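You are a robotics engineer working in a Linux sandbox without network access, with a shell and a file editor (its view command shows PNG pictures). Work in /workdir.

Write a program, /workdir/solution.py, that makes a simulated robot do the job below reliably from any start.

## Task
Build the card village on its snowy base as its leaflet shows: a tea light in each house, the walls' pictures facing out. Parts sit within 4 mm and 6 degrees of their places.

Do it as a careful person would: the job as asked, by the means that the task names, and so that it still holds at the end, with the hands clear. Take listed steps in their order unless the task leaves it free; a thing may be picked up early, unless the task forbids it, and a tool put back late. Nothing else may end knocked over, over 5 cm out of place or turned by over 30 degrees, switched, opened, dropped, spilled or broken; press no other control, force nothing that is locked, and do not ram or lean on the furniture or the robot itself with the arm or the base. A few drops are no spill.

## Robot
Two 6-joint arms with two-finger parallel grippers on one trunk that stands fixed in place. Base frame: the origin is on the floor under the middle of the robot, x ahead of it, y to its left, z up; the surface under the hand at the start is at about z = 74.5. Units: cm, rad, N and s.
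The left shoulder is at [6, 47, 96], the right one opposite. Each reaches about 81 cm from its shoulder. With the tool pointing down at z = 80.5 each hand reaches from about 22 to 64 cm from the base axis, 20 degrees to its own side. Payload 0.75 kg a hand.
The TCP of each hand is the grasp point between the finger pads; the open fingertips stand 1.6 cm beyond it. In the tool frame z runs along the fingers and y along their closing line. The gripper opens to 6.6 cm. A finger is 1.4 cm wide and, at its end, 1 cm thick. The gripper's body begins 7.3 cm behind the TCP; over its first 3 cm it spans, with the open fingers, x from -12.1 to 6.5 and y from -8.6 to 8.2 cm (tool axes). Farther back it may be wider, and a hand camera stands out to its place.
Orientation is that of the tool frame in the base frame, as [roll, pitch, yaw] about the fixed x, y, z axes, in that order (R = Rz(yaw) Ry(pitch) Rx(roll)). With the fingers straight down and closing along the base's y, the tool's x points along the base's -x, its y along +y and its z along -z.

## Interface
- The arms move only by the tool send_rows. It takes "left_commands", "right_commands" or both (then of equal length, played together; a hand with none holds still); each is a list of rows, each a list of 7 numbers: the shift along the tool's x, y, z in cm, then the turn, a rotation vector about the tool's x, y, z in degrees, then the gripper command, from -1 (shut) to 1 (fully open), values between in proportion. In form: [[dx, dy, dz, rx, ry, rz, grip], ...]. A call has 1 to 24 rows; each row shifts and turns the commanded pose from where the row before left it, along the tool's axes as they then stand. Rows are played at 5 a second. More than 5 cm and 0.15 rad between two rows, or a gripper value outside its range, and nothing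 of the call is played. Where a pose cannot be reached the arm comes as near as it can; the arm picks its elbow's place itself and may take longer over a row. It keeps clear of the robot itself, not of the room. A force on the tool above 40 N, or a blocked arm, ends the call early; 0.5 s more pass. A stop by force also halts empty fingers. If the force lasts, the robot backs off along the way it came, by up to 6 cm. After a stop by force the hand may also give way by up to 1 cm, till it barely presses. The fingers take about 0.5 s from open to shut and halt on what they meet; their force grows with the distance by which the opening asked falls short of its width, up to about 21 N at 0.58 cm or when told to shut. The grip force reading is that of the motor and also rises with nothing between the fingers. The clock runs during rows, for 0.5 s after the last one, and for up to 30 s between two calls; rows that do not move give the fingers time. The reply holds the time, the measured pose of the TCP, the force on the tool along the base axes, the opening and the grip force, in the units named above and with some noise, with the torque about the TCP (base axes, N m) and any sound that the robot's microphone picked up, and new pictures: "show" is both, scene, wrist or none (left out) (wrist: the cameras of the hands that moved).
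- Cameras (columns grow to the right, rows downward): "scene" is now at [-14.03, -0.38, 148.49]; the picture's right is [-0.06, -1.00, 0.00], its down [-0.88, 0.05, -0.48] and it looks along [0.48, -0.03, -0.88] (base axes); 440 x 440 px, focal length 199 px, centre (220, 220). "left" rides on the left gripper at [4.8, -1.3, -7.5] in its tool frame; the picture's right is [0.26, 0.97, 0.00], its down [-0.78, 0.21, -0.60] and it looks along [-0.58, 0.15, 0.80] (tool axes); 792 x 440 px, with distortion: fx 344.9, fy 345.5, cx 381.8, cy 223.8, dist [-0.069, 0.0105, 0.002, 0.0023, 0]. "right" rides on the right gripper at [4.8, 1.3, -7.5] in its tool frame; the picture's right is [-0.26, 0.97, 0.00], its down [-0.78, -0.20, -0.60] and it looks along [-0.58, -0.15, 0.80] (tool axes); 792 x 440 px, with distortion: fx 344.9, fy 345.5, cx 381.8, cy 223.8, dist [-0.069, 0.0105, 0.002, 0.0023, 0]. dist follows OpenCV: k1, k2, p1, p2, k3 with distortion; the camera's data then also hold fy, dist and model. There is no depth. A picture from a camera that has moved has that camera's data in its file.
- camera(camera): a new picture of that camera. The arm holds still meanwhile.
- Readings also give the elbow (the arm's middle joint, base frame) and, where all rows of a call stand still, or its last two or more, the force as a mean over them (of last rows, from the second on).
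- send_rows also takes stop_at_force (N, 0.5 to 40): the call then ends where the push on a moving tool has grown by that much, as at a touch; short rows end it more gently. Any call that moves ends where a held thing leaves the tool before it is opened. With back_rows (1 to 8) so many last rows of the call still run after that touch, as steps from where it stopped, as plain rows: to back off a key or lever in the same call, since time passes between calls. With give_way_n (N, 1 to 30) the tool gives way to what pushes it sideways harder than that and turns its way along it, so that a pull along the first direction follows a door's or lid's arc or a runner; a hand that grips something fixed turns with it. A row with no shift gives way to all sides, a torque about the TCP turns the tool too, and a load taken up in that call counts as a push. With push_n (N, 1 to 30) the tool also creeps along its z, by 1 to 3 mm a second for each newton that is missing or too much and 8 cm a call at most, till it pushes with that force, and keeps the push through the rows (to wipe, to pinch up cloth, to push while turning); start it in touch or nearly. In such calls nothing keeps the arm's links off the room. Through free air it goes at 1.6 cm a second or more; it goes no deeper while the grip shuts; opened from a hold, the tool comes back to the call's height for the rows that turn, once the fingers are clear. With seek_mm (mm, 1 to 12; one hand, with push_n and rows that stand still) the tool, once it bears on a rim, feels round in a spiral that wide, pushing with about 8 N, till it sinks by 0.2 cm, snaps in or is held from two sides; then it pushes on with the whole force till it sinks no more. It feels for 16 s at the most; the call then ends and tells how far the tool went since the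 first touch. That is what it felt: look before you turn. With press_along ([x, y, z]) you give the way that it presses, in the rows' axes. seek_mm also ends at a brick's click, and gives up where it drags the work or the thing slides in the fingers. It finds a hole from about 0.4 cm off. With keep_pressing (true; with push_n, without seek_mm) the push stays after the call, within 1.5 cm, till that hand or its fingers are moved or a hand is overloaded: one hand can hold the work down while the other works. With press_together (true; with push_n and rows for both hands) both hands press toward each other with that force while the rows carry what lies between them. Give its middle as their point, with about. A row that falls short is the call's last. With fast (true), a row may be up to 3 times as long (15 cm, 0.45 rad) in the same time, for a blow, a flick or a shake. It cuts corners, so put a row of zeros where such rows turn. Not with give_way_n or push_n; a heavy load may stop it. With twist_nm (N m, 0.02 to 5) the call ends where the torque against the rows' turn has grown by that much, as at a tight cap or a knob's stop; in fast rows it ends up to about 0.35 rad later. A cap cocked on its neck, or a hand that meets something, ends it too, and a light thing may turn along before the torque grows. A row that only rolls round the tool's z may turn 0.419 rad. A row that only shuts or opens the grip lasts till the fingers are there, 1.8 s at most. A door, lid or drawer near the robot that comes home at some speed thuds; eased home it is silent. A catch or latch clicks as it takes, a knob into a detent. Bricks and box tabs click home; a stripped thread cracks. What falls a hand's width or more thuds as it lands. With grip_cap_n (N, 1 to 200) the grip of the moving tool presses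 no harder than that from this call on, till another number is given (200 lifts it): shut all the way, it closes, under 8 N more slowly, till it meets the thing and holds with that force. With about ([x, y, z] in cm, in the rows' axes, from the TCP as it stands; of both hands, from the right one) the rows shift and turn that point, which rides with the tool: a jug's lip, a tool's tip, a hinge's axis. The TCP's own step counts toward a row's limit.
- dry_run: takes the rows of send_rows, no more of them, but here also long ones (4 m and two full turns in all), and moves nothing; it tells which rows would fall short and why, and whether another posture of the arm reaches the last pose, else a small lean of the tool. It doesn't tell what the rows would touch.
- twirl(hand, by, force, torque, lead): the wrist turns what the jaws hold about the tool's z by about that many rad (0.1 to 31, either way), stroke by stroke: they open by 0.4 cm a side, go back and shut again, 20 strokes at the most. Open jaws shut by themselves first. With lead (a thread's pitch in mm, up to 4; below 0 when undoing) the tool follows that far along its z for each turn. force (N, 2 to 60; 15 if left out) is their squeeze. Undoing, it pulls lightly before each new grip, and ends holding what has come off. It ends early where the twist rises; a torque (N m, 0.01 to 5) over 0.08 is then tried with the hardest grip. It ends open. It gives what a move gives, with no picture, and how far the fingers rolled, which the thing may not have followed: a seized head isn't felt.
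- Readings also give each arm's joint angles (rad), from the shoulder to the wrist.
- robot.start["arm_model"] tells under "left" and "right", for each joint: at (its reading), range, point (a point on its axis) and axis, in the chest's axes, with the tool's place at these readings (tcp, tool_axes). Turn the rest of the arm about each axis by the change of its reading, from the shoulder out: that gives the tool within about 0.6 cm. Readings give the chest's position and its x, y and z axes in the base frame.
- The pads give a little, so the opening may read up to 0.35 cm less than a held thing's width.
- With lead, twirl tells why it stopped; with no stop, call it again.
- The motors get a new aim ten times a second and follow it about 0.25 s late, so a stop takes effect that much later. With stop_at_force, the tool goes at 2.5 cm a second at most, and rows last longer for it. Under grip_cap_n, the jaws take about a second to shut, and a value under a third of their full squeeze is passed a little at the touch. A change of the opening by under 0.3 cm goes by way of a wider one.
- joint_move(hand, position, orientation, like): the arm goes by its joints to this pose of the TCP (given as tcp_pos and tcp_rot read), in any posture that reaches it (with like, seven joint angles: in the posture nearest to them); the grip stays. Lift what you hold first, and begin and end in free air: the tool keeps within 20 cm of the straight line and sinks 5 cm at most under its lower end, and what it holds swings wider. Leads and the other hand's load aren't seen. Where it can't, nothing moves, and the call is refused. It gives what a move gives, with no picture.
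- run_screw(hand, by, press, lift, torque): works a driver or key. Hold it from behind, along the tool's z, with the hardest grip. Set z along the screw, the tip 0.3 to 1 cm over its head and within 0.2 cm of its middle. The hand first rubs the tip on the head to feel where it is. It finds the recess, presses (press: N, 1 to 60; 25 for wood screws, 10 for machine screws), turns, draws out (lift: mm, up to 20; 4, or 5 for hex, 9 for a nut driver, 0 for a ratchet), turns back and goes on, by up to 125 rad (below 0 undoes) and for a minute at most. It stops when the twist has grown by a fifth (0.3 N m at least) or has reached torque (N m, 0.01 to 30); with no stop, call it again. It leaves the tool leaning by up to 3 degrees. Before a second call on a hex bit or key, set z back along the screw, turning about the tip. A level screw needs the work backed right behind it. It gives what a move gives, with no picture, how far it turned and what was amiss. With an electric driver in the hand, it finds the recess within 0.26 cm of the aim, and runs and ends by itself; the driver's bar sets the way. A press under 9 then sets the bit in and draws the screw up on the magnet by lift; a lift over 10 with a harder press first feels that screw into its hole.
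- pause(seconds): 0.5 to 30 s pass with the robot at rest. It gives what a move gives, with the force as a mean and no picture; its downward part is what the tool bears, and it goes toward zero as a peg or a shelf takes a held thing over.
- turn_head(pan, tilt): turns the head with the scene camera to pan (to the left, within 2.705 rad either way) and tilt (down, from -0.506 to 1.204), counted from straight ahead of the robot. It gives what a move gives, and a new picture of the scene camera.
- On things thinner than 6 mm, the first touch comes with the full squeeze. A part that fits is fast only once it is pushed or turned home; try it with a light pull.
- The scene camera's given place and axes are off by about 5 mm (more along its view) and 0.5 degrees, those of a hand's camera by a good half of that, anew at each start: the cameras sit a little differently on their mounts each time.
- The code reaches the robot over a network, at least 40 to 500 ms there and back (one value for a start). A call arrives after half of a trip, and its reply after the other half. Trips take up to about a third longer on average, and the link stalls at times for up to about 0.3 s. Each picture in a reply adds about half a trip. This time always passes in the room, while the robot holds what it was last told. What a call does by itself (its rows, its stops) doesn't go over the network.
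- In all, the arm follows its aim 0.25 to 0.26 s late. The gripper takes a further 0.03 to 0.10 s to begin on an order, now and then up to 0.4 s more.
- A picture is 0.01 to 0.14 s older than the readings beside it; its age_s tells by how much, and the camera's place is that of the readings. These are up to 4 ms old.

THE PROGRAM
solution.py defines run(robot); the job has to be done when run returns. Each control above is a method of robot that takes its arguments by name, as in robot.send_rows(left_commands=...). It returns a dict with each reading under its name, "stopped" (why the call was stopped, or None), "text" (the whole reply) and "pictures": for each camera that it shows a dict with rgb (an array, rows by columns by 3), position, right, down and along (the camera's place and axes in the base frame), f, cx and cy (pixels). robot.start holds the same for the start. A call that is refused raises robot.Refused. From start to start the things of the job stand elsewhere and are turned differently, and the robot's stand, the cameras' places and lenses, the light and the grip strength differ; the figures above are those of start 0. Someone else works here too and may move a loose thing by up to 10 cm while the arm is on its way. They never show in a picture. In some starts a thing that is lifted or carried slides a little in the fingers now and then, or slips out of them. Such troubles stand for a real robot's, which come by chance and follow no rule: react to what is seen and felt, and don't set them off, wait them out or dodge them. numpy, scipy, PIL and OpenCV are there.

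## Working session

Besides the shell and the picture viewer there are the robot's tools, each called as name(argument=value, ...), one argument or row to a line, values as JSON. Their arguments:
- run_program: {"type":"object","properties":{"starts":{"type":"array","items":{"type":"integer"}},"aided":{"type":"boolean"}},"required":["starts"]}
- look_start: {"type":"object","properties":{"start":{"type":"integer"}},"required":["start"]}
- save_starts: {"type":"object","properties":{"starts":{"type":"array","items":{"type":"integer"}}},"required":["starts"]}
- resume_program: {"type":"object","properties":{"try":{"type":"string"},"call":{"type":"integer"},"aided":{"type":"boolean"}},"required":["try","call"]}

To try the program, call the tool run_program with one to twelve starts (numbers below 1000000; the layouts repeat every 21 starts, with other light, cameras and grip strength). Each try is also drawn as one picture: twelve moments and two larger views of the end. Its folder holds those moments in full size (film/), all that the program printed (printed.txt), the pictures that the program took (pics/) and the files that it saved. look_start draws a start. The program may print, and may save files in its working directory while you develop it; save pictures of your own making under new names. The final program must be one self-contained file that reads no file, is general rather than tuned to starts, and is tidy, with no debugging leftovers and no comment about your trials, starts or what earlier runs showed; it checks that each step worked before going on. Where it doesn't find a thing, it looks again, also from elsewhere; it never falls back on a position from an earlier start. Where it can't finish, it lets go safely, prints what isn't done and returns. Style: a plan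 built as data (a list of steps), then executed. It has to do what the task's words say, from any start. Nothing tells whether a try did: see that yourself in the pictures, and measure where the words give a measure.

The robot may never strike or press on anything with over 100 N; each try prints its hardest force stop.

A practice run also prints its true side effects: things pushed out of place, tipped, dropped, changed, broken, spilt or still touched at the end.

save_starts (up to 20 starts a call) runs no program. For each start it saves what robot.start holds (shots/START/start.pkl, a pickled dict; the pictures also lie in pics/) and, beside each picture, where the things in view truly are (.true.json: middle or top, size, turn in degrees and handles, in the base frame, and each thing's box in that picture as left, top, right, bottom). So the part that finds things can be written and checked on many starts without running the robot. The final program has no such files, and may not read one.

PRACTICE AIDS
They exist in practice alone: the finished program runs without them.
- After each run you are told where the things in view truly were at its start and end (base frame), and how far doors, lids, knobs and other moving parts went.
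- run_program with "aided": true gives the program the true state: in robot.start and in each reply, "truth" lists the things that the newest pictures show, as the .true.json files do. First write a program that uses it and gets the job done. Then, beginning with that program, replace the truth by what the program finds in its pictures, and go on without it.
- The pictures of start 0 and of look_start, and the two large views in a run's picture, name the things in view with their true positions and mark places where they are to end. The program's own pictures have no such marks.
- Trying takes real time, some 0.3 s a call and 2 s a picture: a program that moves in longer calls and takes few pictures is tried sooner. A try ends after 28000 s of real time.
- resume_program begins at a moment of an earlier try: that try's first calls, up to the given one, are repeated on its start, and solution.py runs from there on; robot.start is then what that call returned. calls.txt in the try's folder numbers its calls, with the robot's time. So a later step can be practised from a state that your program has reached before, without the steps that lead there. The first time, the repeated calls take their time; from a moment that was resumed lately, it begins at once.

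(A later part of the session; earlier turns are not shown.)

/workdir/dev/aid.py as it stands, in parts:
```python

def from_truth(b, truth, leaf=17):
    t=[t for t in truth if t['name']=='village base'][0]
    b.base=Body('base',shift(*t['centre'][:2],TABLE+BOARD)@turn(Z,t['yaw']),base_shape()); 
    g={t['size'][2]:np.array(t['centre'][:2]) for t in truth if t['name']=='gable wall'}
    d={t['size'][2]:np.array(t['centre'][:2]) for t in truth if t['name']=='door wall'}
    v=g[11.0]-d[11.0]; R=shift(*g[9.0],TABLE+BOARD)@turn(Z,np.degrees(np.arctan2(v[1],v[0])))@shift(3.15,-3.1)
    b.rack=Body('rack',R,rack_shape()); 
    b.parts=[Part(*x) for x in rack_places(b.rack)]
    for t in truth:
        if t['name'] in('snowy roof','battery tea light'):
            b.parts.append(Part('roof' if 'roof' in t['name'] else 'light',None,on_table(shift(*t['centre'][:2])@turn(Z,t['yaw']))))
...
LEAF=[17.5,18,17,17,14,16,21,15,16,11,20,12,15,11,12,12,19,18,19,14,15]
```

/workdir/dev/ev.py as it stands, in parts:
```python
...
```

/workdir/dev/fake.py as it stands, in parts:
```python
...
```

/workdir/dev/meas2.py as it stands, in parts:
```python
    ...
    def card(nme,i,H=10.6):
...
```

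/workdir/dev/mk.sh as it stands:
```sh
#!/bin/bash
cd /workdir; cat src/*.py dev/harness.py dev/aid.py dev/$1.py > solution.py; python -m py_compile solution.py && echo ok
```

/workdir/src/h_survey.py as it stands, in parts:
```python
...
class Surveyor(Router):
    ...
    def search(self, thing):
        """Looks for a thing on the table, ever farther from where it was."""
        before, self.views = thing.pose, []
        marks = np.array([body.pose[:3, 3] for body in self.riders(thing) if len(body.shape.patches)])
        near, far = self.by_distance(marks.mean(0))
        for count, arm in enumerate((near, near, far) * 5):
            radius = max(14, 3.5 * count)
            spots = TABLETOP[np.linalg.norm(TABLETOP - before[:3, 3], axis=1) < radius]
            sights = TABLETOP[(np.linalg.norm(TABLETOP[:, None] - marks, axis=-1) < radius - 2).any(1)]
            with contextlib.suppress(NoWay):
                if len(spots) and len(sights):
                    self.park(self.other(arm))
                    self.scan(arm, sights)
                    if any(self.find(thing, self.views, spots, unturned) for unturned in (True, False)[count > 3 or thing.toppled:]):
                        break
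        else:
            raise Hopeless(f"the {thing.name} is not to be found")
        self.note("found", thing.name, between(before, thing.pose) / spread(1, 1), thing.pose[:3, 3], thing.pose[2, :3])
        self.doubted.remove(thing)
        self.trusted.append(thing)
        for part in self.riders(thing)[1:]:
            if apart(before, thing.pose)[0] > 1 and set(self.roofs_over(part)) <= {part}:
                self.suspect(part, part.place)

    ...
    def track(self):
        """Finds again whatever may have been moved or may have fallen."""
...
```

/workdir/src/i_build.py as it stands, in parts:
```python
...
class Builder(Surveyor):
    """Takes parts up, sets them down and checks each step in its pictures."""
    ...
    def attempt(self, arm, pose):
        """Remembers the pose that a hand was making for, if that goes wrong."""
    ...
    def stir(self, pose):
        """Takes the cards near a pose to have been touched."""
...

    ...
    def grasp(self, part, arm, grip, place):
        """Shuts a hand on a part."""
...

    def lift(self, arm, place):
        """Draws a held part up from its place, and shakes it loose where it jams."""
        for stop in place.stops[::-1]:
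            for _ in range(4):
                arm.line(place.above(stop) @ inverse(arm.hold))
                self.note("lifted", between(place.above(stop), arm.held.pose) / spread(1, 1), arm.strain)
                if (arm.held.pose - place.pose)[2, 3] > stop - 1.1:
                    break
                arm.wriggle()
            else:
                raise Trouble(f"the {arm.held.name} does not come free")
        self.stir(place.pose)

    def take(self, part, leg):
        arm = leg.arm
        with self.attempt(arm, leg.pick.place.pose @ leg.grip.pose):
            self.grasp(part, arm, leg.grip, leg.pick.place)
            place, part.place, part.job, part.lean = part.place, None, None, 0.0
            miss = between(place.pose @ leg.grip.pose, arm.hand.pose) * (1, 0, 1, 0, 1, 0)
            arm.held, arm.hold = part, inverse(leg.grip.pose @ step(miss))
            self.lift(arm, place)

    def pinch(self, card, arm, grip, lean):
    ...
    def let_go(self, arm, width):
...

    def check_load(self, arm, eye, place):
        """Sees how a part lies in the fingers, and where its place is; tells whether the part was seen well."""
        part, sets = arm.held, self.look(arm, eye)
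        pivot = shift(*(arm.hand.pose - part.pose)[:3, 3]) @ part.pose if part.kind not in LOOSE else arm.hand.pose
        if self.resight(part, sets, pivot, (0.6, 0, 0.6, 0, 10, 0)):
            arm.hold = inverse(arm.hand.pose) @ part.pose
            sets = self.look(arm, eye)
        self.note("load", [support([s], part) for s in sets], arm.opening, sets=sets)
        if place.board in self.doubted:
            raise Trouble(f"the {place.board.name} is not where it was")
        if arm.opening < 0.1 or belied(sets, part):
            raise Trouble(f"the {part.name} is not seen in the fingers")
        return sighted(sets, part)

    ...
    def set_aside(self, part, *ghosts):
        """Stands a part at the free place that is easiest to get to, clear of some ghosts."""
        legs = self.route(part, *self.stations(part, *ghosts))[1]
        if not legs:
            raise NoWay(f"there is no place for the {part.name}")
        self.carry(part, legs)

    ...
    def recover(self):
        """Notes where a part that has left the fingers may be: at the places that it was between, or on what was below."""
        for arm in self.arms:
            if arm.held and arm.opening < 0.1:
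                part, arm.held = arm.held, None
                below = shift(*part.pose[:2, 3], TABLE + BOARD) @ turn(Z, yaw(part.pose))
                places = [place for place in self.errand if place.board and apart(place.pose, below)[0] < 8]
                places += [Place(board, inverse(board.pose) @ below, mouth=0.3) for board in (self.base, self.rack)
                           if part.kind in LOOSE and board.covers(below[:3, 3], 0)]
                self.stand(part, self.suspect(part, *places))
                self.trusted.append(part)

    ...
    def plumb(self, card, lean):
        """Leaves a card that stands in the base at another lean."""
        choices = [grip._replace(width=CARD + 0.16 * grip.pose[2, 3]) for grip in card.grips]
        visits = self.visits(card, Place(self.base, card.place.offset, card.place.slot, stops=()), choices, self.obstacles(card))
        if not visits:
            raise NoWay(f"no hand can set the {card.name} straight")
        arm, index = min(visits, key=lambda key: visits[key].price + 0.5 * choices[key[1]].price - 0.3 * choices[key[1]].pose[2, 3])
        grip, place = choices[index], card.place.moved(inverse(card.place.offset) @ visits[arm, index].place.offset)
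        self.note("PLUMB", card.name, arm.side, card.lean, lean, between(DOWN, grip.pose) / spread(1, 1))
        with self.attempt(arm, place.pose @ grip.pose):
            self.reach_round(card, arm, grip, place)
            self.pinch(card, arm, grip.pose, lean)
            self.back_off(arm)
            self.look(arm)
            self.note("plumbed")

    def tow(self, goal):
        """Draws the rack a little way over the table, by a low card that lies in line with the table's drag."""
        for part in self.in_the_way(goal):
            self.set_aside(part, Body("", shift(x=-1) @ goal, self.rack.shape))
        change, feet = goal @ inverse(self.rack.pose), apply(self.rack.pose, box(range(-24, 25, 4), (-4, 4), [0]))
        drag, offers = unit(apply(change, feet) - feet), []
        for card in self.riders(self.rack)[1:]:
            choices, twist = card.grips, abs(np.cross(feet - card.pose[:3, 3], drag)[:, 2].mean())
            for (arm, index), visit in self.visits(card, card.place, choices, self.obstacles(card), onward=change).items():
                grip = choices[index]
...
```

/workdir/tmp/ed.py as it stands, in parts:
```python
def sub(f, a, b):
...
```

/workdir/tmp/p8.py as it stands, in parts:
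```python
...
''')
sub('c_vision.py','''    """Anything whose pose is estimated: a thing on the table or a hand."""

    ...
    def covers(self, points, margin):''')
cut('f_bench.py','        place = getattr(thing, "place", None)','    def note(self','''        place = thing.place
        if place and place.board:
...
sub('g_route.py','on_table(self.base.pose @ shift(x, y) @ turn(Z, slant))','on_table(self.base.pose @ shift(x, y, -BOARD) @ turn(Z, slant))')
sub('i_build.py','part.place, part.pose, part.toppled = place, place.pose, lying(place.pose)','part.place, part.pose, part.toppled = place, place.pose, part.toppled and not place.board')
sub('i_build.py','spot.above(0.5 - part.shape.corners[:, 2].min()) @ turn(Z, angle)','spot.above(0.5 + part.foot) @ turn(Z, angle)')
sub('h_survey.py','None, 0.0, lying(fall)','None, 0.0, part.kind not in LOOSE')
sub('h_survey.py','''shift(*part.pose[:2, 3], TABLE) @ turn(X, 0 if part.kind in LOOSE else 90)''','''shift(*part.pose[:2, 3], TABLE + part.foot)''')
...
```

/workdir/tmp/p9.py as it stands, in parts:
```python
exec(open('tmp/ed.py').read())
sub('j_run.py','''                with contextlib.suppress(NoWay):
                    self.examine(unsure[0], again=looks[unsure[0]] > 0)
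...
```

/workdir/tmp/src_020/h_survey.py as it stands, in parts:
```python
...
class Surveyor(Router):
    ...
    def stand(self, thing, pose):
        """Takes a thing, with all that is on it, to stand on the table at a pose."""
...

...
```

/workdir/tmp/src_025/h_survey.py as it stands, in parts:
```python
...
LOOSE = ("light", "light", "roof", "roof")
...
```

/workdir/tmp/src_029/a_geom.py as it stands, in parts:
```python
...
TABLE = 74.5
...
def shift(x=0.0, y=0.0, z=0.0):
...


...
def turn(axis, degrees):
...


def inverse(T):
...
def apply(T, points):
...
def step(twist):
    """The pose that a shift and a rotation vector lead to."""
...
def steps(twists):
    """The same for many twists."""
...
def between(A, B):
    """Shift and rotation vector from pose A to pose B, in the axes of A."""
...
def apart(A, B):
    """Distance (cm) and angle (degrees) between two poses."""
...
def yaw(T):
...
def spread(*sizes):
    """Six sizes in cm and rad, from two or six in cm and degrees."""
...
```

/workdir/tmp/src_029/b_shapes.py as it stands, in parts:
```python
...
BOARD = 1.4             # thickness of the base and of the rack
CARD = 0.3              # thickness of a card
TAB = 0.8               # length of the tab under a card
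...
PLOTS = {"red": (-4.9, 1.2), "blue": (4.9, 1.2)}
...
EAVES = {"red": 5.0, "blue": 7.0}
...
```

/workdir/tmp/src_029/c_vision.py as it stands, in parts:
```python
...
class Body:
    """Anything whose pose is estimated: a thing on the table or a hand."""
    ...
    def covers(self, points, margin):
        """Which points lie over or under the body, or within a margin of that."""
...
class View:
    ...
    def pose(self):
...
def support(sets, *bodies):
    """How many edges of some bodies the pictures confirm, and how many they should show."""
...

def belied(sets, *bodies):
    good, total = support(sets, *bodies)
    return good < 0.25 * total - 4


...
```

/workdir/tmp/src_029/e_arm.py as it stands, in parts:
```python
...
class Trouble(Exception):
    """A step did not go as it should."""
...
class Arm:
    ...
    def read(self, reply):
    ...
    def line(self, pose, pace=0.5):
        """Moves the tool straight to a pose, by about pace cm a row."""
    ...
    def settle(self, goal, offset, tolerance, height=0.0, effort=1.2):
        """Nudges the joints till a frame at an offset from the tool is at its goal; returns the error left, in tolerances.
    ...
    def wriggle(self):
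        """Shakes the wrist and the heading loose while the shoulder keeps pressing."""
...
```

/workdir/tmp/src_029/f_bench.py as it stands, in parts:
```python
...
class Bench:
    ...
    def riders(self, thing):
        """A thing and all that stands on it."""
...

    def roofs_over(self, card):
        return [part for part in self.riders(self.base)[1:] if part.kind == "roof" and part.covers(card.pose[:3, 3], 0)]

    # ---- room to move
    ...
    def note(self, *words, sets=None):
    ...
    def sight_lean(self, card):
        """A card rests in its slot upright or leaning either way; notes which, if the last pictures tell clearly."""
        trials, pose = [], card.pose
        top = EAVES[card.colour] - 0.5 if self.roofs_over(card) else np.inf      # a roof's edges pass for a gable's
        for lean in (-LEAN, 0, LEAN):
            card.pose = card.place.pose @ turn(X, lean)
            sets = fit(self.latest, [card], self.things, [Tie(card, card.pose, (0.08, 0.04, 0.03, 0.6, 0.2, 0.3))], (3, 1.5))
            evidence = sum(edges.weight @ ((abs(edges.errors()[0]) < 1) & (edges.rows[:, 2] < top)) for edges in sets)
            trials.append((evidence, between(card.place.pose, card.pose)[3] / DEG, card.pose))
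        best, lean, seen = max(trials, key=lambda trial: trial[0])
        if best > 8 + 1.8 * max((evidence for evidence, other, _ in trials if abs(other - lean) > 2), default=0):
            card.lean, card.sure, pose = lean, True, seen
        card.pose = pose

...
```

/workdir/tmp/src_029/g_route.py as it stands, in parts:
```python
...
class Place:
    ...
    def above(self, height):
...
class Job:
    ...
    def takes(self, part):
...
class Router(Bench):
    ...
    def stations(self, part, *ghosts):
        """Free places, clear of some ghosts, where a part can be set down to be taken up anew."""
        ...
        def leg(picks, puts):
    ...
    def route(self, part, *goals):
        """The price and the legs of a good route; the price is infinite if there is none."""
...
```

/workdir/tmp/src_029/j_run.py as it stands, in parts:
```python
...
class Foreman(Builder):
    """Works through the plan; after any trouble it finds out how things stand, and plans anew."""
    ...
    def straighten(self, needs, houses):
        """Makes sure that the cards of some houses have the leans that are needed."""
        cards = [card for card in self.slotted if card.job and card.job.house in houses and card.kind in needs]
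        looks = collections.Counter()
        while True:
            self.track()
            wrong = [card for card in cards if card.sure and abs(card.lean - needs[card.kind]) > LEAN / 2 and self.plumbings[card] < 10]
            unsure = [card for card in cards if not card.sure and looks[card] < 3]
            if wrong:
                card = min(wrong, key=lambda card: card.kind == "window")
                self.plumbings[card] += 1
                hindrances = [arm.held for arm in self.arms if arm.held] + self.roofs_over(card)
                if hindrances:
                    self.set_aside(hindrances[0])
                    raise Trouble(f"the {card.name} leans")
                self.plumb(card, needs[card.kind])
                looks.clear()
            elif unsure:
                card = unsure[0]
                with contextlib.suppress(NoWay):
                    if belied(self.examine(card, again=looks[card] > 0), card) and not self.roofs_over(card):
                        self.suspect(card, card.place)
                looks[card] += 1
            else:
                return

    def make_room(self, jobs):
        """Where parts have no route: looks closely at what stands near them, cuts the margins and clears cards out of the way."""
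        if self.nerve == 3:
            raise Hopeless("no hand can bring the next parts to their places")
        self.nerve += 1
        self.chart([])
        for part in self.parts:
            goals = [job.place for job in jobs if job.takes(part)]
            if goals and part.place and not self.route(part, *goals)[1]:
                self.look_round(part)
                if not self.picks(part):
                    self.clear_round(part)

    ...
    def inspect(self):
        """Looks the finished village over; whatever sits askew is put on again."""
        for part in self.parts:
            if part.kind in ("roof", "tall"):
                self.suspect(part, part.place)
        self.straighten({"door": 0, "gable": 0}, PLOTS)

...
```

```bash
cd /workdir && cat > /tmp/e.py <<'EOF'
exec(open('tmp/ed.py').read())
sub('i_build.py','''        pivot = shift(*(arm.hand.pose - part.pose)[:3, 3]) @ part.pose if part.kind not in LOOSE else arm.hand.pose
''','''        pivot = arm.hand.pose if part.kind in LOOSE else shift(*(arm.hand.pose - part.pose)[:3, 3]) @ part.pose
''')
sub('i_build.py','''        if arm.opening < 0.1 or belied(sets, part):
''','''        if arm.opening < 0.1 or belied(sets, part, leeway=10):
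''')
sub('c_vision.py','''def belied(sets, *bodies):
    good, total = support(sets, *bodies)
    return good < 0.25 * total - 4
''','''def belied(sets, *bodies, leeway=4):
    good, total = support(sets, *bodies)
    return good < 0.25 * total - leeway
''')
sub('f_bench.py','''    def roofs_over(self, card):
        return [part for part in self.riders(self.base)[1:] if part.kind == "roof" and part.covers(card.pose[:3, 3], 0)]
''','''    def lids(self, part):
        """The roof or the tall fir that is set over a part, if there is one."""
        return [lid for lid in self.riders(self.base)[1:]
                if lid.kind in ("roof", "tall") and lid is not part and lid.covers(part.pose[:3, 3], 0.5)]
''')
sub('f_bench.py','''top = EAVES[card.colour] - 0.5 if self.roofs_over(card) else np.inf      #''','''top = EAVES[card.colour] - 0.5 if card.colour and self.lids(card) else np.inf     #''')
sub('h_survey.py','''and set(self.roofs_over(part)) <= {part}:''','''and not self.lids(part):''')
sub('j_run.py','''if arm.held] + self.roofs_over(card)''','''if arm.held] + self.lids(card)''')
sub('j_run.py','''card) and not self.roofs_over(card):''','''card) and not self.lids(card):''')
sub('j_run.py','''        self.straighten({"door": 0, "gable": 0}, PLOTS)''','''        self.straighten({"door": 0, "gable": 0, "short": 0}, PLOTS)''')
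sub('i_build.py','''    def lift(self, arm, place):
        """Draws a held part up from its place, and shakes it loose where it jams."""
        for stop in place.stops[::-1]:
            for _ in range(4):
                arm.line(place.above(stop) @ inverse(arm.hold))
                self.note("lifted", between(place.above(stop), arm.held.pose) / spread(1, 1), arm.strain)
                if (arm.held.pose - place.pose)[2, 3] > stop - 1.1:
                    break
                arm.wriggle()
            else:
                raise Trouble(f"the {arm.held.name} does not come free")
        self.stir(place.pose)
''','''    def lift(self, part, arm, hold):
        """Draws a grasped part up from its place, and shakes it loose where it jams."""
        place, part.place, part.job, part.lean = part.place, None, None, 0.0
        arm.held, arm.hold = part, hold
        for stop in place.stops[::-1]:
            for _ in range(4):
                arm.line(place.above(stop) @ inverse(hold))
                self.note("lifted", between(place.above(stop), part.pose) / spread(1, 1), arm.strain)
                if (part.pose - place.pose)[2, 3] > stop - 1.1:
                    break
                arm.wriggle()
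            else:
                raise Trouble(f"the {part.name} does not come free")
        self.stir(place.pose)
''')
sub('i_build.py','''            place, part.place, part.job, part.lean = part.place, None, None, 0.0
            miss = between(place.pose @ leg.grip.pose, arm.hand.pose) * (1, 0, 1, 0, 1, 0)
            arm.held, arm.hold = part, inverse(leg.grip.pose @ step(miss))
            self.lift(arm, place)
''','''            miss = between(part.place.pose @ leg.grip.pose, arm.hand.pose) * (1, 0, 1, 0, 1, 0)
            self.lift(part, arm, inverse(leg.grip.pose @ step(miss)))
''')
sub('i_build.py','''        with self.attempt(arm, place.pose @ grip.pose):
            self.grasp(card, arm, grip, place)
            start, change = arm.hand.pose, goal @ inverse(self.rack.pose)
            try:
                arm.line(change @ start, 0.3)
                arm.settle(change @ start, np.eye(4), (0.3, 0.3, 0.3, 2.5, 2.5, 1.5), effort=3)
                self.note("drawn", arm.strain)
            finally:
                moved = arm.hand.pose @ inverse(start) @ self.rack.pose
                pivot = apply(moved, place.offset[:3, 3])[:2]
                self.stand(self.rack, shift(*pivot, TABLE + BOARD) @ turn(Z, yaw(moved)) @ shift(*-place.offset[:2, 3]))
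                self.doubted.append(self.rack)
                self.let_go(arm, CARD)
        self.track()
        self.note("towed", between(goal, self.rack.pose) / spread(1, 1))
''','''        with self.attempt(arm, place.pose @ grip.pose):
            self.grasp(card, arm, grip, place)
            self.haul(card, arm, goal)
        if arm.held:
            raise Trouble(f"the {card.name} came out of the rack")
        self.track()
        self.note("towed", between(goal, self.rack.pose) / spread(1, 1))
''')
sub('i_build.py','''    def tow(self, goal):
''','''    def haul(self, card, arm, goal):
        """Draws the rack along by a grasped card. If that rises in its slot, it is lifted out rather than let go of."""
        start, offset, change = arm.hand.pose, card.place.offset, goal @ inverse(self.rack.pose)

        def seated():
            return (arm.hand.pose - start)[2, 3] < 0.6 * TAB
        try:
            arm.line(change @ start, 0.3)
            if seated():
                arm.settle(change @ start, np.eye(4), (0.3, 0.3, 0.3, 2.5, 2.5, 1.5), effort=3)
            self.note("drawn", arm.strain)
        finally:
            hold, moved = inverse(start) @ card.place.pose, arm.hand.pose @ inverse(start) @ self.rack.pose
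            pivot = apply(moved, offset[:3, 3])[:2]
            self.stand(self.rack, shift(*pivot, TABLE + BOARD) @ turn(Z, yaw(moved)) @ shift(*-offset[:2, 3]))
            self.doubted.append(self.rack)
            if seated():
                self.let_go(arm, CARD)
            else:
                self.lift(card, arm, hold)

    def tow(self, goal):
''')
EOF
python /tmp/e.py; grep -n "roofs_over\|\.lift(" src/* dev/harness.py dev/aid.py dev/e17.py dev/dry2.py; cat dev/e17.py; cat dev/harness.py | head -120; sed -n 1,50p src/e_arm.py; sed -n 66,95p src/e_arm.py
```

```text
src/i_build.py:91:            self.lift(part, arm, inverse(leg.grip.pose @ step(miss)))
src/i_build.py:311:                self.lift(card, arm, hold)

_run=run; _init=Foreman.__init__; B=[]
def _i(self,*a): _init(self,*a); B.append(self)
Foreman.__init__=_i
_deliver=Builder.deliver
def deliver(self,*a): _deliver(self,*a); self.views=[]
Builder.deliver=deliver
_survey=Surveyor.survey
def survey(self): _survey(self); keep(self,'survey.pkl')
Surveyor.survey=survey
_note=Bench.note
def note2(self,*w,**k):
    _note(self,*w,**k)
    if w[0]=='TROUBLE': say(''.join('  @'+f.name for f in traceback.extract_tb(w[1].__traceback__))); keep(self,f'trouble{self.robot.n:04d}.pkl')
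Bench.note=note2
def run(robot):
    robot=Spy(robot)
    try: _run(robot)
    except Exception as e:
        say(traceback.format_exc()); print(repr(e)); keep(B[0],'crash.pkl')
    finally: dump(B[0])


import pickle, time, os, io, resource, traceback
from PIL import Image
np.set_printoptions(suppress=True, precision=2, linewidth=200)
def overlay(edges, k=2):
    im = cv2.resize(np.clip(edges.view.image,0,255).astype(np.uint8), None, fx=k, fy=k, interpolation=cv2.INTER_CUBIC)
    e, _, pts = edges.errors(); px = edges.view.pixels(pts)
    for p, w, x in zip(px, edges.weight, e):
        c = (0,255,0) if w > 0 and abs(x) < 1 else (255,255,0) if w > 0 else (255,0,255)
        cv2.circle(im, tuple(int(round(v*16)) for v in (p+0.5)*k-0.5), 16, c, -1, cv2.LINE_AA, 4)
    return im[::-1, ::-1] if edges.view.size[0] > 500 else im
CLOCK=dict(pic=0,move=0,t0=time.time()); MOVES=[]; LOG=[None]
def say(*w):
    if LOG[0] is None: LOG[0]=open('notes.txt','w')
    print(*w,file=LOG[0],flush=True)
class Spy:
    def __init__(s, robot, n=0): s.r, s.n, s.start, s.Refused, s.log, s.last = robot, n, robot.start, robot.Refused, [], robot.start
    def __getattr__(s, name):
        if name.startswith('__'): raise AttributeError(name)
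        f = getattr(s.r, name)
        def g(**kw):
            t=time.time(); out = f(**kw); CLOCK['pic' if out.get('pictures') else 'move']+=time.time()-t; s.n += 1; s.last = out
            s.log.append((s.n, name, kw, {k: v for k, v in out.items() if k not in ('pictures', 'text')}))
            for l in out['text'].split('\n'):
                if not l.startswith(('left_', 'right_', 'clock', 'chest', 'head pan')) and 'joints allow' not in l and l.strip() and name != 'camera' and name != 'turn_head': say('   !', s.n, l[:200])
            return out
        return g
def fmt(w):
    if isinstance(w, (tuple, list, np.ndarray)):
        if len(w) and isinstance(w[0], (tuple, list)): return ' '.join(map(fmt,w))
        try: return '[' + ' '.join(str(x) if isinstance(x,(int,np.integer)) else f'{float(x):.2f}' for x in w) + ']'
        except Exception: return str(w)
    return f'{w:.2f}' if isinstance(w, (float, np.floating)) else str(w)
def note(self, *words, sets=None):
    say(self.robot.n, *map(fmt, words))
    for i, e in enumerate(sets or []):
        Image.fromarray(np.ascontiguousarray(overlay(e))).save(f'o{self.robot.n:04d}_{i}.jpg', quality=85)
Bench.note = note
_play=Arm.play
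def play(self, aims, **o):
    q,a=self.q,self.aim
    try: _play(self, aims, **o)
    finally: MOVES.append((self.robot.n,self.side,q,a,np.array(aims),self.q,self.lead.copy()))
Arm.play=play
PNG={}
class P(pickle.Pickler):
    def persistent_id(s, o):
        if isinstance(o, Spy): return 'robot'
        if isinstance(o, Shape): return 'shape'
        if isinstance(o, np.ndarray) and o.ndim==3 and o.size>300000:
            if o.dtype!=np.uint8: return 'shape'
            if id(o) not in PNG:
                if len(PNG)>40: PNG.pop(next(iter(PNG)))
                PNG[id(o)]=o,cv2.imencode('.png',o,[cv2.IMWRITE_PNG_COMPRESSION,1])[1].tobytes()
            return PNG[id(o)][1]
        if isinstance(o, type) and globals().get(o.__name__) is o and o.__module__ != 'builtins' and not hasattr(collections,o.__name__): return o.__name__
def keep(b, name=None):
    with open(name or f'state{b.robot.n:04d}.pkl', 'wb') as f: P(f).dump(b)
def restore(path, robot):
    class U(pickle.Unpickler):
        def persistent_load(s, pid):
            if isinstance(pid,bytes): return cv2.imdecode(np.frombuffer(pid,np.uint8),1)
            return robot if pid == 'robot' else None if pid=='shape' else globals()[pid]
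    b=U(open(path, 'rb')).load()
    if b.base: b.base.shape=base_shape()
    if b.rack: b.rack.shape=rack_shape()
    for p in b.parts:
        p.shape=part_shape(p.kind,p.colour); vars(p).setdefault('lean',0.0); vars(p).setdefault('sure',False); vars(p).setdefault('toppled',False)
        if p.place and not hasattr(p.place,'stops'): p.place.stops=(2.6,)
    vars(b).setdefault('suspects',{}); vars(b).setdefault('plumbings',collections.Counter()); vars(b).setdefault('litter',np.zeros((0,3))); vars(b).setdefault('first_places',[])
    for a in b.arms:
        if len(a.errors)==15: a.errors=np.insert(a.errors,9,np.zeros(3))
        a.forearm.shape=forearm_shape(); a.refresh()
    for v in getattr(b,'views',[])+getattr(b,'latest',[]):
        v.__dict__.pop('image',None)
        for x in v.arms: x.shape=forearm_shape() if 'forearm' in x.name else hand_shape(x.name.split()[0],6.6)
    return b
_shoot=Bench.shoot
def shoot(self,*arms):
    views=_shoot(self,*arms); self.shot=arms; v,l,r=self.views,getattr(self,'latest',[]),getattr(self,'relief',None); self.views=self.latest=[]; self.relief=None
    keep(self,f'look{self.robot.n:04d}.pkl'); self.views,self.latest,self.relief=v,l,r; return views
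Bench.shoot=shoot
def dump(b):
    print('calls',b.robot.n,'real',round(time.time()-CLOCK['t0']),'pic',round(CLOCK['pic']),'move',round(CLOCK['move']),'cpu',round(time.process_time()),'MB',resource.getrusage(0).ru_maxrss//1024)
    pickle.dump(b.robot.log, open('log.pkl', 'wb')); pickle.dump(MOVES,open('moves.pkl','wb'))


# ---------------------------------------------------------------- one arm

class Trouble(Exception):
    """A step did not go as it should."""


class NoWay(Trouble):
    """A hand cannot get somewhere."""


class Hopeless(Trouble):
    """Nothing is left to be tried."""


def read_pose(reply, side):
    T = shift(*reply[side + "_tcp_pos"])
    T[:3, :3] = Rotation.from_euler("xyz", reply[side + "_tcp_rot"]).as_matrix()
    return T


class Arm:
    """An arm with soft joints, whose readings are corrected by what its camera sees."""

    # Likely sizes of the errors: joint zeros, the shoulder's seat, the camera's seat.
    DOUBT = np.r_[np.array([1.2, 1, 1.5, 3, 3, 3]) * DEG, spread(1.2, 1.2, 0.4, 0.35, 0.35, 0.1), spread(0.35, 0.35)]

    def __init__(self, robot, side):
        self.robot, self.side = robot, side
        self.errors, self.sightings, self.trim = 0 * self.DOUBT, [], np.eye(4)
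        self.lead = np.array([[5, -4, -7, 3, 2, 4], [-6, -32, -20, -4, -8, -7]]) / 1000    # aim less reading, each way
        self.hand, self.forearm = Body(side + " hand", np.eye(4)), Body(side + " forearm", np.eye(4), forearm_shape())
        self.grip, self.held, self.hold = OPEN, None, None
        self.read(robot.start)
        self.aim = self.q

    def read(self, reply):
        self.reply = reply
        self.q = joints_for(self.side, read_pose(reply, self.side))
        if np.isnan(self.q).any():
            self.q = np.delete(reply[self.side + "_joint angles"], 2)
        self.opening = reply[self.side + "_gripper_width"]
        self.refresh()

    def refresh(self):
        self.hand.pose, self.forearm.pose = self.tool(self.q), self.frames(self.q)[3]
        self.hand.shape = hand_shape(self.side, round(self.opening, 1))
        if self.held:
            self.held.pose = self.hand.pose @ self.hold
        return self.trim @ self.footing(self.errors) @ np.array(chain(self.side, q + self.errors[:6]))

    def tool(self, q):
        return self.frames(q)[-1]

    @property
    def mounting(self):
        return mount(self.side) @ step(self.errors[12:])

    def postures(self, poses):
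        """The readings that put the tool at poses, and how far (rad) each stays from the end of the arm's range."""
        q = joints_for(self.side, inverse(self.trim @ self.footing(self.errors)) @ poses) - self.errors[:6]
        ends = 6 * (np.ptp(LIMITS, axis=1) / 2 - abs(q - LIMITS.mean(1))).min(-1)
        return q, np.nan_to_num(np.minimum.reduce([q[..., 2] - UPPER_BEND, q[..., 4], ends]))

    def posture(self, pose, spare=0.3):
        q, ease = self.postures(pose)
        return q if ease > spare else None

    def calibrate(self):
        """Finds the errors that best explain where the camera was seen to be at each reading; returns the worst misfit (cm)."""
        def misfit(e):
            rows = [between(self.footing(e) @ forward(self.side, q + e[:6]) @ mount(self.side) @ step(e[12:]), seen)
                    / spread(0.06, 0.12) for q, seen in self.sightings]
            return np.concatenate(rows + [e / self.DOUBT])
        self.errors = least_squares(misfit, self.errors, loss="soft_l1", f_scale=2, x_scale=self.DOUBT, ftol=1e-4).x
        self.refresh()
        return max(apart(self.tool(q) @ self.mounting, seen)[0] for q, seen in self.sightings)

    def anchor(self, aim):
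```

```bash
cd /workdir && cat dev/e17.py > dev/e18.py && cat >> dev/e18.py <<'EOF'
_haul=Builder.haul; ONCE=set()
def haul(self,card,arm,goal):
    if 'haul' not in ONCE: ONCE.add('haul'); goal=shift(z=0.7)@goal
    _haul(self,card,arm,goal)
Builder.haul=haul
_straighten=Foreman.straighten
def straighten(self,needs,houses):
    if len(needs)==3 and 'short' in needs and 'tall' not in ONCE:
        ONCE.add('tall'); c=[p for p in self.parts if p.kind=='short'][0]; c.lean,c.sure=5.5,True
    _straighten(self,needs,houses)
Foreman.straighten=straighten
EOF
dev/mk.sh e18
```

```text
ok
```

run_program(
  starts=[173,187],
)

```text
start 173: the program ran to its end; ended at 2564 s after 904 calls; force stops 0; side effects: none; picture: runs/030_start173/film.png
truly, at the start (base frame, cm): village base middle [38.2, -9.3, 75.4], turned 94.0 degrees; battery tea light middle [27.2, 17.5, 76.3], turned 132.0 degrees; snowy roof middle [41.1, 13.5, 77.5], turned -101.0 degrees; door wall middle [51.9, -10.2, 79.6], turned -90.0 degrees; gable wall middle [58.1, -3.8, 79.6], turned -90.0 degrees; window wall middle [51.9, 15.0, 78.0], turned -90.0 degrees; window wall middle [51.9, -27.0, 78.0], turned -90.0 degrees; battery tea light middle [38.6, -32.0, 76.3], turned 85.0 degrees; snowy roof middle [70.2, -22.0, 77.5], turned -103.0 degrees; door wall middle [58.1, 13.0, 80.6], turned -90.0 degrees; gable wall middle [58.1, -20.6, 80.6], turned -90.0 degrees; window wall middle [58.1, -12.2, 79.0], turned -90.0 degrees; window wall middle [51.9, -1.8, 79.0], turned -90.0 degrees; short fir half middle [51.9, 6.6, 78.5], turned -90.0 degrees; tall fir half middle [58.1, 4.6, 79.7], turned -90.0 degrees; short fir half middle [51.9, -18.6, 78.5], turned -90.0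 degrees
truly, at the end (base frame, cm): village base middle [38.0, -9.5, 75.4], turned 95.0 degrees; snowy roof middle [36.5, -4.7, 85.3], turned 95.0 degrees; gable wall middle [34.3, -14.7, 79.6], turned -85.0 degrees; window wall middle [37.0, -11.6, 78.0], turned -175.0 degrees; window wall middle [37.5, -17.5, 78.0], turned 5.0 degrees; snowy roof middle [37.2, -14.5, 83.3], turned -86.0 degrees; gable wall middle [33.5, -5.0, 80.6], turned -86.0 degrees; short fir half middle [39.1, 3.2, 78.5], turned -85.0 degrees; tall fir half middle [39.2, 3.1, 80.6], turned 5.0 degrees; short fir half middle [41.3, -21.9, 78.5], turned 95.0 degrees; tall fir half middle [41.3, -21.8, 80.6], turned -175.0 degrees; hook-backed envelope middle [37.2, -41.8, 75.9], turned -90.0 degrees; folded red t-shirt middle [45.2, 33.5, 77.6], turned -89.0 degrees; envelope rest middle [41.5, -41.8, 75.1], turned 0.0 degrees; folded red t-shirt middle [45.5, 34.0, 75.5], turned -91.0 degrees; hook-backed envelope middle [45.8, -41.8, 75.9], turned -90.0 degrees
Setback: the red door came out of the rack.
The village is built.
calls 904 real 3302 pic 383 move 2176 cpu 716 MB 313

start 187: the program ran to its end; ended at 691 s after 202 calls; force stops 0; side effects: none; picture: runs/030_start187/film.png
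truly, at the start (base frame, cm): village base middle [35.8, -2.8, 75.4], turned -88.0 degrees; battery tea light middle [27.1, 30.4, 76.3], turned 45.0 degrees; snowy roof middle [36.9, 20.9, 77.5], turned -73.0 degrees; door wall middle [51.6, -4.7, 79.6], turned -93.0 degrees; gable wall middle [58.1, 1.4, 79.6], turned -93.0 degrees; window wall middle [52.8, 20.5, 78.0], turned -93.0 degrees; window wall middle [50.7, -21.5, 78.0], turned -93.0 degrees; battery tea light middle [32.5, -24.2, 76.3], turned 83.0 degrees; snowy roof middle [42.7, -27.1, 77.5], turned -90.0 degrees; door wall middle [58.9, 18.2, 80.6], turned -93.0 degrees; gable wall middle [57.2, -15.4, 80.6], turned -93.0 degrees; window wall middle [57.7, -7.0, 79.0], turned -93.0 degrees; window wall middle [52.0, 3.7, 79.0], turned -93.0 degrees; short fir half middle [52.4, 12.1, 78.5], turned -93.0 degrees; tall fir half middle [58.5, 9.8, 79.7], turned -93.0 degrees; short fir half middle [51.1, -13.1, 78.5], turned -93.0 degrees
truly, at the end (base frame, cm): village base middle [35.8, -2.8, 75.4], turned -88.0 degrees; battery tea light middle [36.9, 2.2, 77.8], turned 140.0 degrees; snowy roof middle [36.9, 20.9, 77.5], turned -73.0 degrees; door wall middle [49.7, -4.6, 79.6], turned -89.0 degrees; gable wall middle [55.7, 1.9, 79.6], turned -89.0 degrees; window wall middle [49.1, 20.6, 78.0], turned -89.0 degrees; window wall middle [50.1, -21.4, 78.0], turned -89.0 degrees; battery tea light middle [37.1, -7.7, 77.8], turned -29.0 degrees; snowy roof middle [42.7, -27.1, 77.5], turned -90.0 degrees; door wall middle [55.4, 18.7, 80.6], turned -89.0 degrees; gable wall middle [56.1, -14.9, 80.6], turned -88.0 degrees; window wall middle [55.9, -6.5, 79.0], turned -89.0 degrees; window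 wall middle [34.3, -7.6, 79.0], turned -87.0 degrees; short fir half middle [49.3, 12.2, 78.5], turned -89.0 degrees; tall fir half middle [55.6, 10.3, 79.7], turned -89.0 degrees; short fir half middle [49.9, -13.0, 78.5], turned -88.0 degrees
Setback: the blue window came out of the rack.
Setback: no hand can bring the next parts to their places.
Not done: the door on the red side, the gable on the red side, the door on the blue side, the gable on the blue side, the window on the red side, the window on the red side, the window on the blue side, the window on the blue side, the roof on the red side, the roof on the blue side, the short on the red side, the short on the blue side, the tall on the red side, the tall on the blue side.
calls 202 real 2053 pic 79 move 469 cpu 1461 MB 312
```

```bash
cd /workdir; awk '/ TOW /{f=1} f' runs/030_start187/notes.txt | grep -v "candidate\|leans$\|examined\| placed" | cut -c1-170; awk '/ TOW /{f=1} f' runs/030_start173/notes.txt | grep -v "candidate\|leans$\|examined\| placed" | cut -c1-170 | head -24; python dev/ev.py 030_start173; tail -30 runs/030_start173/notes.txt | cut -c1-200 | grep -v placed
```

```text
147 TOW blue window left [0.15 -2.41 0.00 -0.00 -0.00 4.93]
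156 before blue window [38 43] 3.60
159 shut 0.17 [-0.10 0.00 0.17 0.00 -0.04 -0.24]
165 drawn 0.33
166 lifted [-0.33 0.03 -0.42 -0.03 0.57 -0.15] 0.42
166 TROUBLE the blue window came out of the rack
  @work  @advance  @tow
173 found rack [-0.34 0.41 -0.01 0.01 0.00 -0.87] [51.87 -0.86 75.89] [-0.00 0.00 1.00]
173 LEG blue window left [-0.17 0.00 -6.48 0.00 -25.04 -0.00]
184 load [27 29] [145 156] 0.17
184 hover [0.38 -0.13 -0.26 0.18 -0.38 -0.19] hold [0.14 0.02 0.04 0.04 -0.23 0.01]
185 way [0.04 0.32 -0.29 0.28 -0.05 0.13] 0.25
189 settled [0.16 0.11 1.44 0.27 -0.53 -0.27]
190 plunged [-0.17 0.00 0.16 -0.29 0.51 -0.14] 0.03
191 sunk [-0.12 0.01 -0.07 -0.28 0.52 -0.01] 0.08
192 load [27 29] [126 140] 0.17
192 in [-0.13 0.03 -0.04 -0.26 0.48 -0.00]
192 down [-0.13 0.03 -0.04 -0.26 0.48 -0.00] 0.09
195 leans blue-window:0.1
195 schedule None
195 schedule None
195 schedule None
195 schedule None
195 TROUBLE no hand can bring the next parts to their places
  @work  @advance  @make_room
162 TOW red door right [1.60 -3.54 0.01 0.00 -0.01 -0.16]
170 before red door [14 20] 3.60
175 shut 0.20 [0.08 0.02 0.02 0.00 0.07 -0.38]
176 drawn 0.17
177 lifted [0.27 -0.19 -0.28 -0.09 -0.55 0.14] 0.46
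177 TROUBLE the red door came out of the rack
  @work  @advance  @tow
180 found rack [-0.89 2.02 -0.01 0.00 -0.00 0.07] [54.20 -6.42 75.89] [0.00 0.00 1.00]
221 schedule ['red door:1.0', 'blue gable:1.0', 'red gable:1.5', 'blue door:2.1']
221 LEG red door right [0.10 -0.00 -6.54 0.00 10.21 0.00]
231 load [7 8] [121 136] 0.20
231 hover [0.12 -0.13 -0.16 -0.47 -0.47 0.13] hold [-0.04 0.03 0.07 -0.00 -0.41 0.01]
232 way [0.31 -0.26 -0.02 -0.53 -0.57 0.27] 0.10
233 settled [0.03 -0.12 1.23 -0.31 -0.05 0.12]
234 plunged [-0.16 0.02 0.57 0.24 0.36 -0.01] 0.16
235 sunk [-0.06 0.02 0.06 0.51 0.49 -0.07] 0.18
236 load [8 8] [97 118] 0.20
236 in [-0.06 0.01 0.06 0.53 0.29 -0.11]
236 down [-0.06 0.01 0.06 0.53 0.29 -0.11] 0.18
240 pinched red door 5.00 [-0.03 -0.02 0.21 -0.25 -0.12 0.51] 0.81
243 leans red-door:5.3
243 DONE red door
243 LEG blue gable right [-0.00 0.00 -8.50 0.00 5.00 0.00]
252 leans red-door:5.3
== 030_start173 {'LEG': 18, 'plunged': 19, 'wriggled': 1, 'PLUMB': 3, 'examined': 28, 'TOW': 1} blind 0
   177 TROUBLE the red door came out of the rack
   @tow
   180 found rack [-0.89 2.02 -0.01 0.00 -0.00 0.07] [54.20 -6.42 75.89] [0.00 0.00 1.00]
   631 resight roof 96 185 148 [-0.04 0.02 0.08 -0.59 -0.15 -0.78]
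   901 leans rw:-0.0 short:0.1 bw:0.4 rdoor:-0.0 short:0.2 rw:0.0? bdoor:-0.1 rgable:0.1? bw:-0.0 bgable:0.1
855 settled [0.04 0.05 3.26 0.21 0.11 0.07]
856 plunged [-0.05 0.40 2.30 0.98 0.39 0.28] 0.01
857 slid [-0.04 -0.00 0.66 0.14 0.36 -0.15] 0.07
858 sunk [0.03 -0.00 -0.08 0.49 0.06 0.17] 0.07
859 leans red-window:-0.0 short:-0.0 blue-window:0.3 red-door:-0.1 short:0.2 red-window:0.0? blue-door:0.1 red-gable:0.1? blue-window:0.3 blue-gable:0.0
859 resight tall 100 154 121.60 [0.00 0.00 0.00 0.00 0.00 0.00]
859 load [17 20] [83 134] 0.28
859 in [0.02 -0.04 -0.07 0.44 0.10 0.22]
859 down [0.02 -0.04 -0.07 0.44 0.10 0.22] 0.03
862 leans red-window:-0.0 short:0.0 blue-window:0.3? red-door:-0.1 short:0.2 red-window:0.0? blue-door:0.1 red-gable:0.1? blue-window:0.3 blue-gable:0.0
862 DONE blue tall
866 leans red-window:-0.0 short:5.5 blue-window:0.3? red-door:-0.2 short:-0.4 red-window:0.0? blue-door:-0.2 red-gable:0.1? blue-window:0.3 blue-gable:0.0
866 examined roof [68 107]
869 leans red-window:-0.0 short:0.3 blue-window:0.3? red-door:-0.2 short:-0.4 red-window:0.0? blue-door:-0.3 red-gable:0.1? blue-window:0.1 blue-gable:0.0
869 examined roof [72 105]
872 leans red-window:-0.0 short:0.2 blue-window:0.3? red-door:-0.1 short:-0.1 red-window:0.0? blue-door:-0.0 red-gable:0.1? blue-window:0.1 blue-gable:0.0
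872 examined tall [101 148]
877 leans red-window:-0.0 short:0.1 blue-window:0.4 red-door:-0.0 short:-0.0 red-window:0.0? blue-door:-0.1 red-gable:0.1? blue-window:0.1 blue-gable:0.0
877 examined tall [101 156]
882 leans red-window:-0.0 short:0.1 blue-window:0.4 red-door:-0.0 short:-0.0 red-window:0.0? blue-door:-0.1 red-gable:0.1? blue-window:0.1 blue-gable:0.0
882 examined red gable [84 128]
894 leans red-window:-0.0 short:0.1 blue-window:0.4 red-door:-0.0 short:-0.0 red-window:0.0? blue-door:-0.1 red-gable:0.1? blue-window:0.2 blue-gable:0.1
894 examined red gable [55 136]
901 leans red-window:-0.0 short:0.1 blue-window:0.4 red-door:-0.0 short:0.2 red-window:0.0? blue-door:-0.1 red-gable:0.1? blue-window:-0.0 blue-gable:0.1
901 examined red gable [68 126]
```

```bash
cd /workdir && cat > /tmp/e.py <<'EOF'
exec(open('tmp/ed.py').read())
sub('i_build.py','''        """Stands a part at the free place that is easiest to get to, clear of some ghosts."""
        legs = self.route(part, *self.stations(part, *ghosts))[1]
''','''        """Stands a part at the free place that is easiest to get to, clear of some ghosts, and off the base if that can be."""
        places = self.stations(part, *ghosts)
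        legs = self.route(part, *(place for place in places if place.board is not self.base))[1] or self.route(part, *places)[1]
''')
sub('j_run.py','''        for arm in self.arms:
            if arm.held and not any(job.takes(arm.held) for job in steps[0]):
                self.set_aside(arm.held)
        self.straighten(steps[0][0].needs''','''        self.clear_for(steps[0])
        self.straighten(steps[0][0].needs''')
sub('j_run.py','''    def make_room(self, jobs):
''','''    def clear_for(self, jobs):
        """Sets aside the parts that some jobs have no use for, if they are in a hand or at one of the jobs' places."""
        idle = [part for part in self.parts if not part.job and not any(job.takes(part) for job in jobs)]
        intruders = [part for part in idle if part.place and any(apart(job.place.pose, part.pose)[0] < 1 for job in jobs)]
        for part in [arm.held for arm in self.arms if arm.held and (intruders or arm.held in idle)] + intruders:
            self.set_aside(part, *(Body("", job.place.pose, part.shape) for job in jobs))

    def make_room(self, jobs):
''')
EOF
python /tmp/e.py; cat dev/dry2.py; ls runs/030_start187/*.pkl | grep -v look
```

```text
# whole build on the kinematic stand-in, from a kept survey
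import os,sys; os.chdir('/workdir')
exec(open('dev/fake.py').read()); exec(open('dev/harness.py').read())
F=Fake(0); S=Spy(F); b=restore(f'runs/{sys.argv[1]}/survey.pkl',S); b.__class__=Foreman
b.rack_home=b.rack.pose; b.mishaps=[]; b.doubted=[]; b.trusted=[]; b.floor=LOW
r=Relief()
for v in b.views: r.carve(v,[p for p in b.parts if p.place.board])
b.relief=r; b.nerve=0; b.chart([]); b.views=[]
for p in b.parts: p.job=None
for a in b.arms: a.lead*=0; F.T[a.side]=read_pose(a.reply,a.side)
sighted=lambda *a: True
def _look(s,*a):
    for c in s.slotted: c.sure=True
    return []
Bench.look=_look; belied=lambda *a: False; Arm.wriggle=lambda s: None; Surveyor.find=lambda *a,**k: True
_j=Arm.jaws
def jaws(s,o):
    if o==0: F.w[s.side]=B[0]; s.grip=B[0]; s.play([s.aim])
    else: _j(s,o)
Arm.jaws=jaws; B=[0]; _g=Builder.grasp
def grasp(s,part,arm,grip,place): B[0]=grip.width-0.07; _g(s,part,arm,grip,place)
Builder.grasp=grasp
os.makedirs('tmp/d'+sys.argv[1],exist_ok=True); os.chdir('tmp/d'+sys.argv[1]); print(b.work(PLAN)); b.withdraw(); dump(b)
runs/030_start187/log.pkl
runs/030_start187/moves.pkl
runs/030_start187/survey.pkl
runs/030_start187/trouble0166.pkl
runs/030_start187/trouble0195.pkl
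```

```bash
cd /workdir && sed -e 's#runs/{sys.argv\[1\]}/survey.pkl#runs/{sys.argv[1]}/{sys.argv[2]}.pkl#' -e '/^b.rack_home=/,/^for p in b.parts: p.job=None/c\b.doubted=[]; b.suspects={}; b.floor=LOW; b.nerve=0; b.chart([]); b.views=[]' -e "s#'tmp/d'+sys.argv\[1\]#'tmp/d'+sys.argv[1]+sys.argv[2]#g" dev/dry2.py > dev/dry3.py; sed -i 's#F.T\[a.side\]=read_pose(a.reply,a.side)#F.T[a.side]=read_pose(a.reply,a.side); F.w[a.side]=a.opening#' dev/dry3.py; cat dev/dry3.py | head -8; export OMP_NUM_THREADS=1 OPENBLAS_NUM_THREADS=1; (timeout 540 python dev/dry3.py 030_start187 trouble0166 > tmp/d1.txt 2>&1 &  timeout 540 python dev/dry3.py 030_start187 trouble0195 > tmp/d2.txt 2>&1; wait); cat tmp/d1.txt tmp/d2.txt; for d in tmp/d030_start187trouble0166 tmp/d030_start187trouble0195; do grep "LEG\|TROUBLE\|TOW\|DONE" $d/notes.txt | cut -c1-40 | head -8; done
```

```text
# whole build on the kinematic stand-in, from a kept survey
import os,sys; os.chdir('/workdir')
exec(open('dev/fake.py').read()); exec(open('dev/harness.py').read())
F=Fake(0); S=Spy(F); b=restore(f'runs/{sys.argv[1]}/{sys.argv[2]}.pkl',S); b.__class__=Foreman
b.doubted=[]; b.suspects={}; b.floor=LOW; b.nerve=0; b.chart([]); b.views=[]
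for a in b.arms: a.lead*=0; F.T[a.side]=read_pose(a.reply,a.side); F.w[a.side]=a.opening
sighted=lambda *a: True
def _look(s,*a):
Setback: the blue window is not seen in the fingers.
Traceback (most recent call last):
  File "/workdir/dev/dry3.py", line 19, in <module>
    os.makedirs('tmp/d'+sys.argv[1]+sys.argv[2],exist_ok=True); os.chdir('tmp/d'+sys.argv[1]+sys.argv[2]); print(b.work(PLAN)); b.withdraw(); dump(b)
                                                                                                                 ~~~~~~^^^^^^
  File "/workdir/src/j_run.py", line 119, in work
    self.advance(self.undone(plan))
    ~~~~~~~~~~~~^^^^^^^^^^^^^^^^^^^
  File "/workdir/src/j_run.py", line 98, in advance
    self.deliver(move.part, move.job)
    ~~~~~~~~~~~~^^^^^^^^^^^^^^^^^^^^^
  File "/workdir/src/i_build.py", line 226, in deliver
    self.carry(part, legs, job.lean)
    ~~~~~~~~~~^^^^^^^^^^^^^^^^^^^^^^
  File "/workdir/src/i_build.py", line 219, in carry
    self.put(part, leg, lean if leg is legs[-1] else None)
    ~~~~~~~~^^^^^^^^^^^^^^^^^^^^^^^^^^^^^^^^^^^^^^^^^^^^^^
  File "/workdir/src/i_build.py", line 200, in put
    if not self.check_load(arm, eye, place):
           ~~~~~~~~~~~~~~~^^^^^^^^^^^^^^^^^
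  File "/workdir/src/i_build.py", line 132, in check_load
    if arm.opening < 0.1 or belied(sets, part, leeway=10):
                            ~~~~~~^^^^^^^^^^^^^^^^^^^^^^^
TypeError: <lambda>() got an unexpected keyword argument 'leeway'
Traceback (most recent call last):
  File "/workdir/dev/dry3.py", line 19, in <module>
    os.makedirs('tmp/d'+sys.argv[1]+sys.argv[2],exist_ok=True); os.chdir('tmp/d'+sys.argv[1]+sys.argv[2]); print(b.work(PLAN)); b.withdraw(); dump(b)
                                                                                                                 ~~~~~~^^^^^^
  File "/workdir/src/j_run.py", line 119, in work
    self.advance(self.undone(plan))
    ~~~~~~~~~~~~^^^^^^^^^^^^^^^^^^^
  File "/workdir/src/j_run.py", line 83, in advance
    self.clear_for(steps[0])
    ~~~~~~~~~~~~~~^^^^^^^^^^
  File "/workdir/src/j_run.py", line 66, in clear_for
    self.set_aside(part, *(Body("", job.place.pose, part.shape) for job in jobs))
    ~~~~~~~~~~~~~~^^^^^^^^^^^^^^^^^^^^^^^^^^^^^^^^^^^^^^^^^^^^^^^^^^^^^^^^^^^^^^^
  File "/workdir/src/i_build.py", line 236, in set_aside
    self.carry(part, legs)
    ~~~~~~~~~~^^^^^^^^^^^^
  File "/workdir/src/i_build.py", line 219, in carry
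    self.put(part, leg, lean if leg is legs[-1] else None)
    ~~~~~~~~^^^^^^^^^^^^^^^^^^^^^^^^^^^^^^^^^^^^^^^^^^^^^^
  File "/workdir/src/i_build.py", line 200, in put
    if not self.check_load(arm, eye, place):
           ~~~~~~~~~~~~~~~^^^^^^^^^^^^^^^^^
  File "/workdir/src/i_build.py", line 132, in check_load
    if arm.opening < 0.1 or belied(sets, part, leeway=10):
                            ~~~~~~^^^^^^^^^^^^^^^^^^^^^^^
TypeError: <lambda>() got an unexpected keyword argument 'leeway'
2 LEG blue window left [-0.17 0.00 -6.48
7 TROUBLE the blue window is not seen in
9 LEG blue gable right [-0.00 0.00 -8.50
2 LEG blue window left [-0.00 0.00 -6.60
```

```bash
cd /workdir && sed -i 's/belied=lambda \*a: False/belied=lambda *a,**k: False/' dev/dry2.py dev/dry3.py; sed -i 's/F.w\[a.side\]=a.opening/F.w[a.side]=a.grip=a.opening/' dev/dry3.py; export OMP_NUM_THREADS=1 OPENBLAS_NUM_THREADS=1; (timeout 400 python dev/dry3.py 030_start187 trouble0166 > tmp/d1.txt 2>&1 &  timeout 400 python dev/dry3.py 030_start187 trouble0195 > tmp/d2.txt 2>&1; wait); cat tmp/d1.txt tmp/d2.txt; for d in tmp/d030_start187trouble0166 tmp/d030_start187trouble0195; do grep "LEG\|TROUBLE\|TOW\|DONE" $d/notes.txt | cut -c1-28 | tr '\n' ';'; echo; done
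```

```text
True
calls 523 real 157 pic 1 move 0 cpu 155 MB 148
True
calls 523 real 162 pic 1 move 0 cpu 161 MB 149
2 LEG blue window left [-0.1;13 LEG blue gable right [-0.;43 DONE blue gable;43 LEG red door right [-0.00;70 DONE red door;70 LEG blue door left [-0.00;97 DONE blue door;97 LEG red gable left [-0.00;121 LEG red gable left [-0.0;149 DONE red gable;149 LEG red window left [-0.;176 DONE red window;176 LEG red window right [-0;203 DONE red window;203 LEG blue window right [-;226 LEG blue window right [-;253 DONE blue window;253 LEG blue window right [-;276 LEG blue window right [-;306 DONE blue window;354 LEG roof left [-0.00 0.0;376 DONE red roof;376 LEG roof right [-0.00 0.;400 DONE blue roof;400 LEG short left [-0.00 0.;425 DONE red short;425 LEG short right [-0.00 0;454 DONE blue short;454 LEG tall right [-0.00 0.;479 DONE blue tall;479 LEG tall left [0.18 0.00;505 DONE red tall;
2 LEG blue window left [-0.0;23 LEG blue door left [-0.00;46 DONE blue door;46 LEG red door right [-0.00;73 DONE red door;73 LEG blue gable right [-0.;99 DONE blue gable;99 LEG red gable left [-0.00;125 LEG red gable left [-0.0;154 DONE red gable;154 LEG red window left [-0.;181 DONE red window;181 LEG red window right [-0;209 DONE red window;209 LEG blue window right [-;231 LEG blue window right [-;256 DONE blue window;256 LEG blue window right [-;278 LEG blue window right [-;305 DONE blue window;353 LEG roof left [-0.00 0.0;377 DONE red roof;377 LEG roof right [-0.00 0.;401 DONE blue roof;401 LEG short left [-0.00 0.;425 DONE red short;425 LEG short right [-0.00 0;453 DONE blue short;453 LEG tall right [-0.00 0.;478 DONE blue tall;478 LEG tall left [0.18 0.00;504 DONE red tall;
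```

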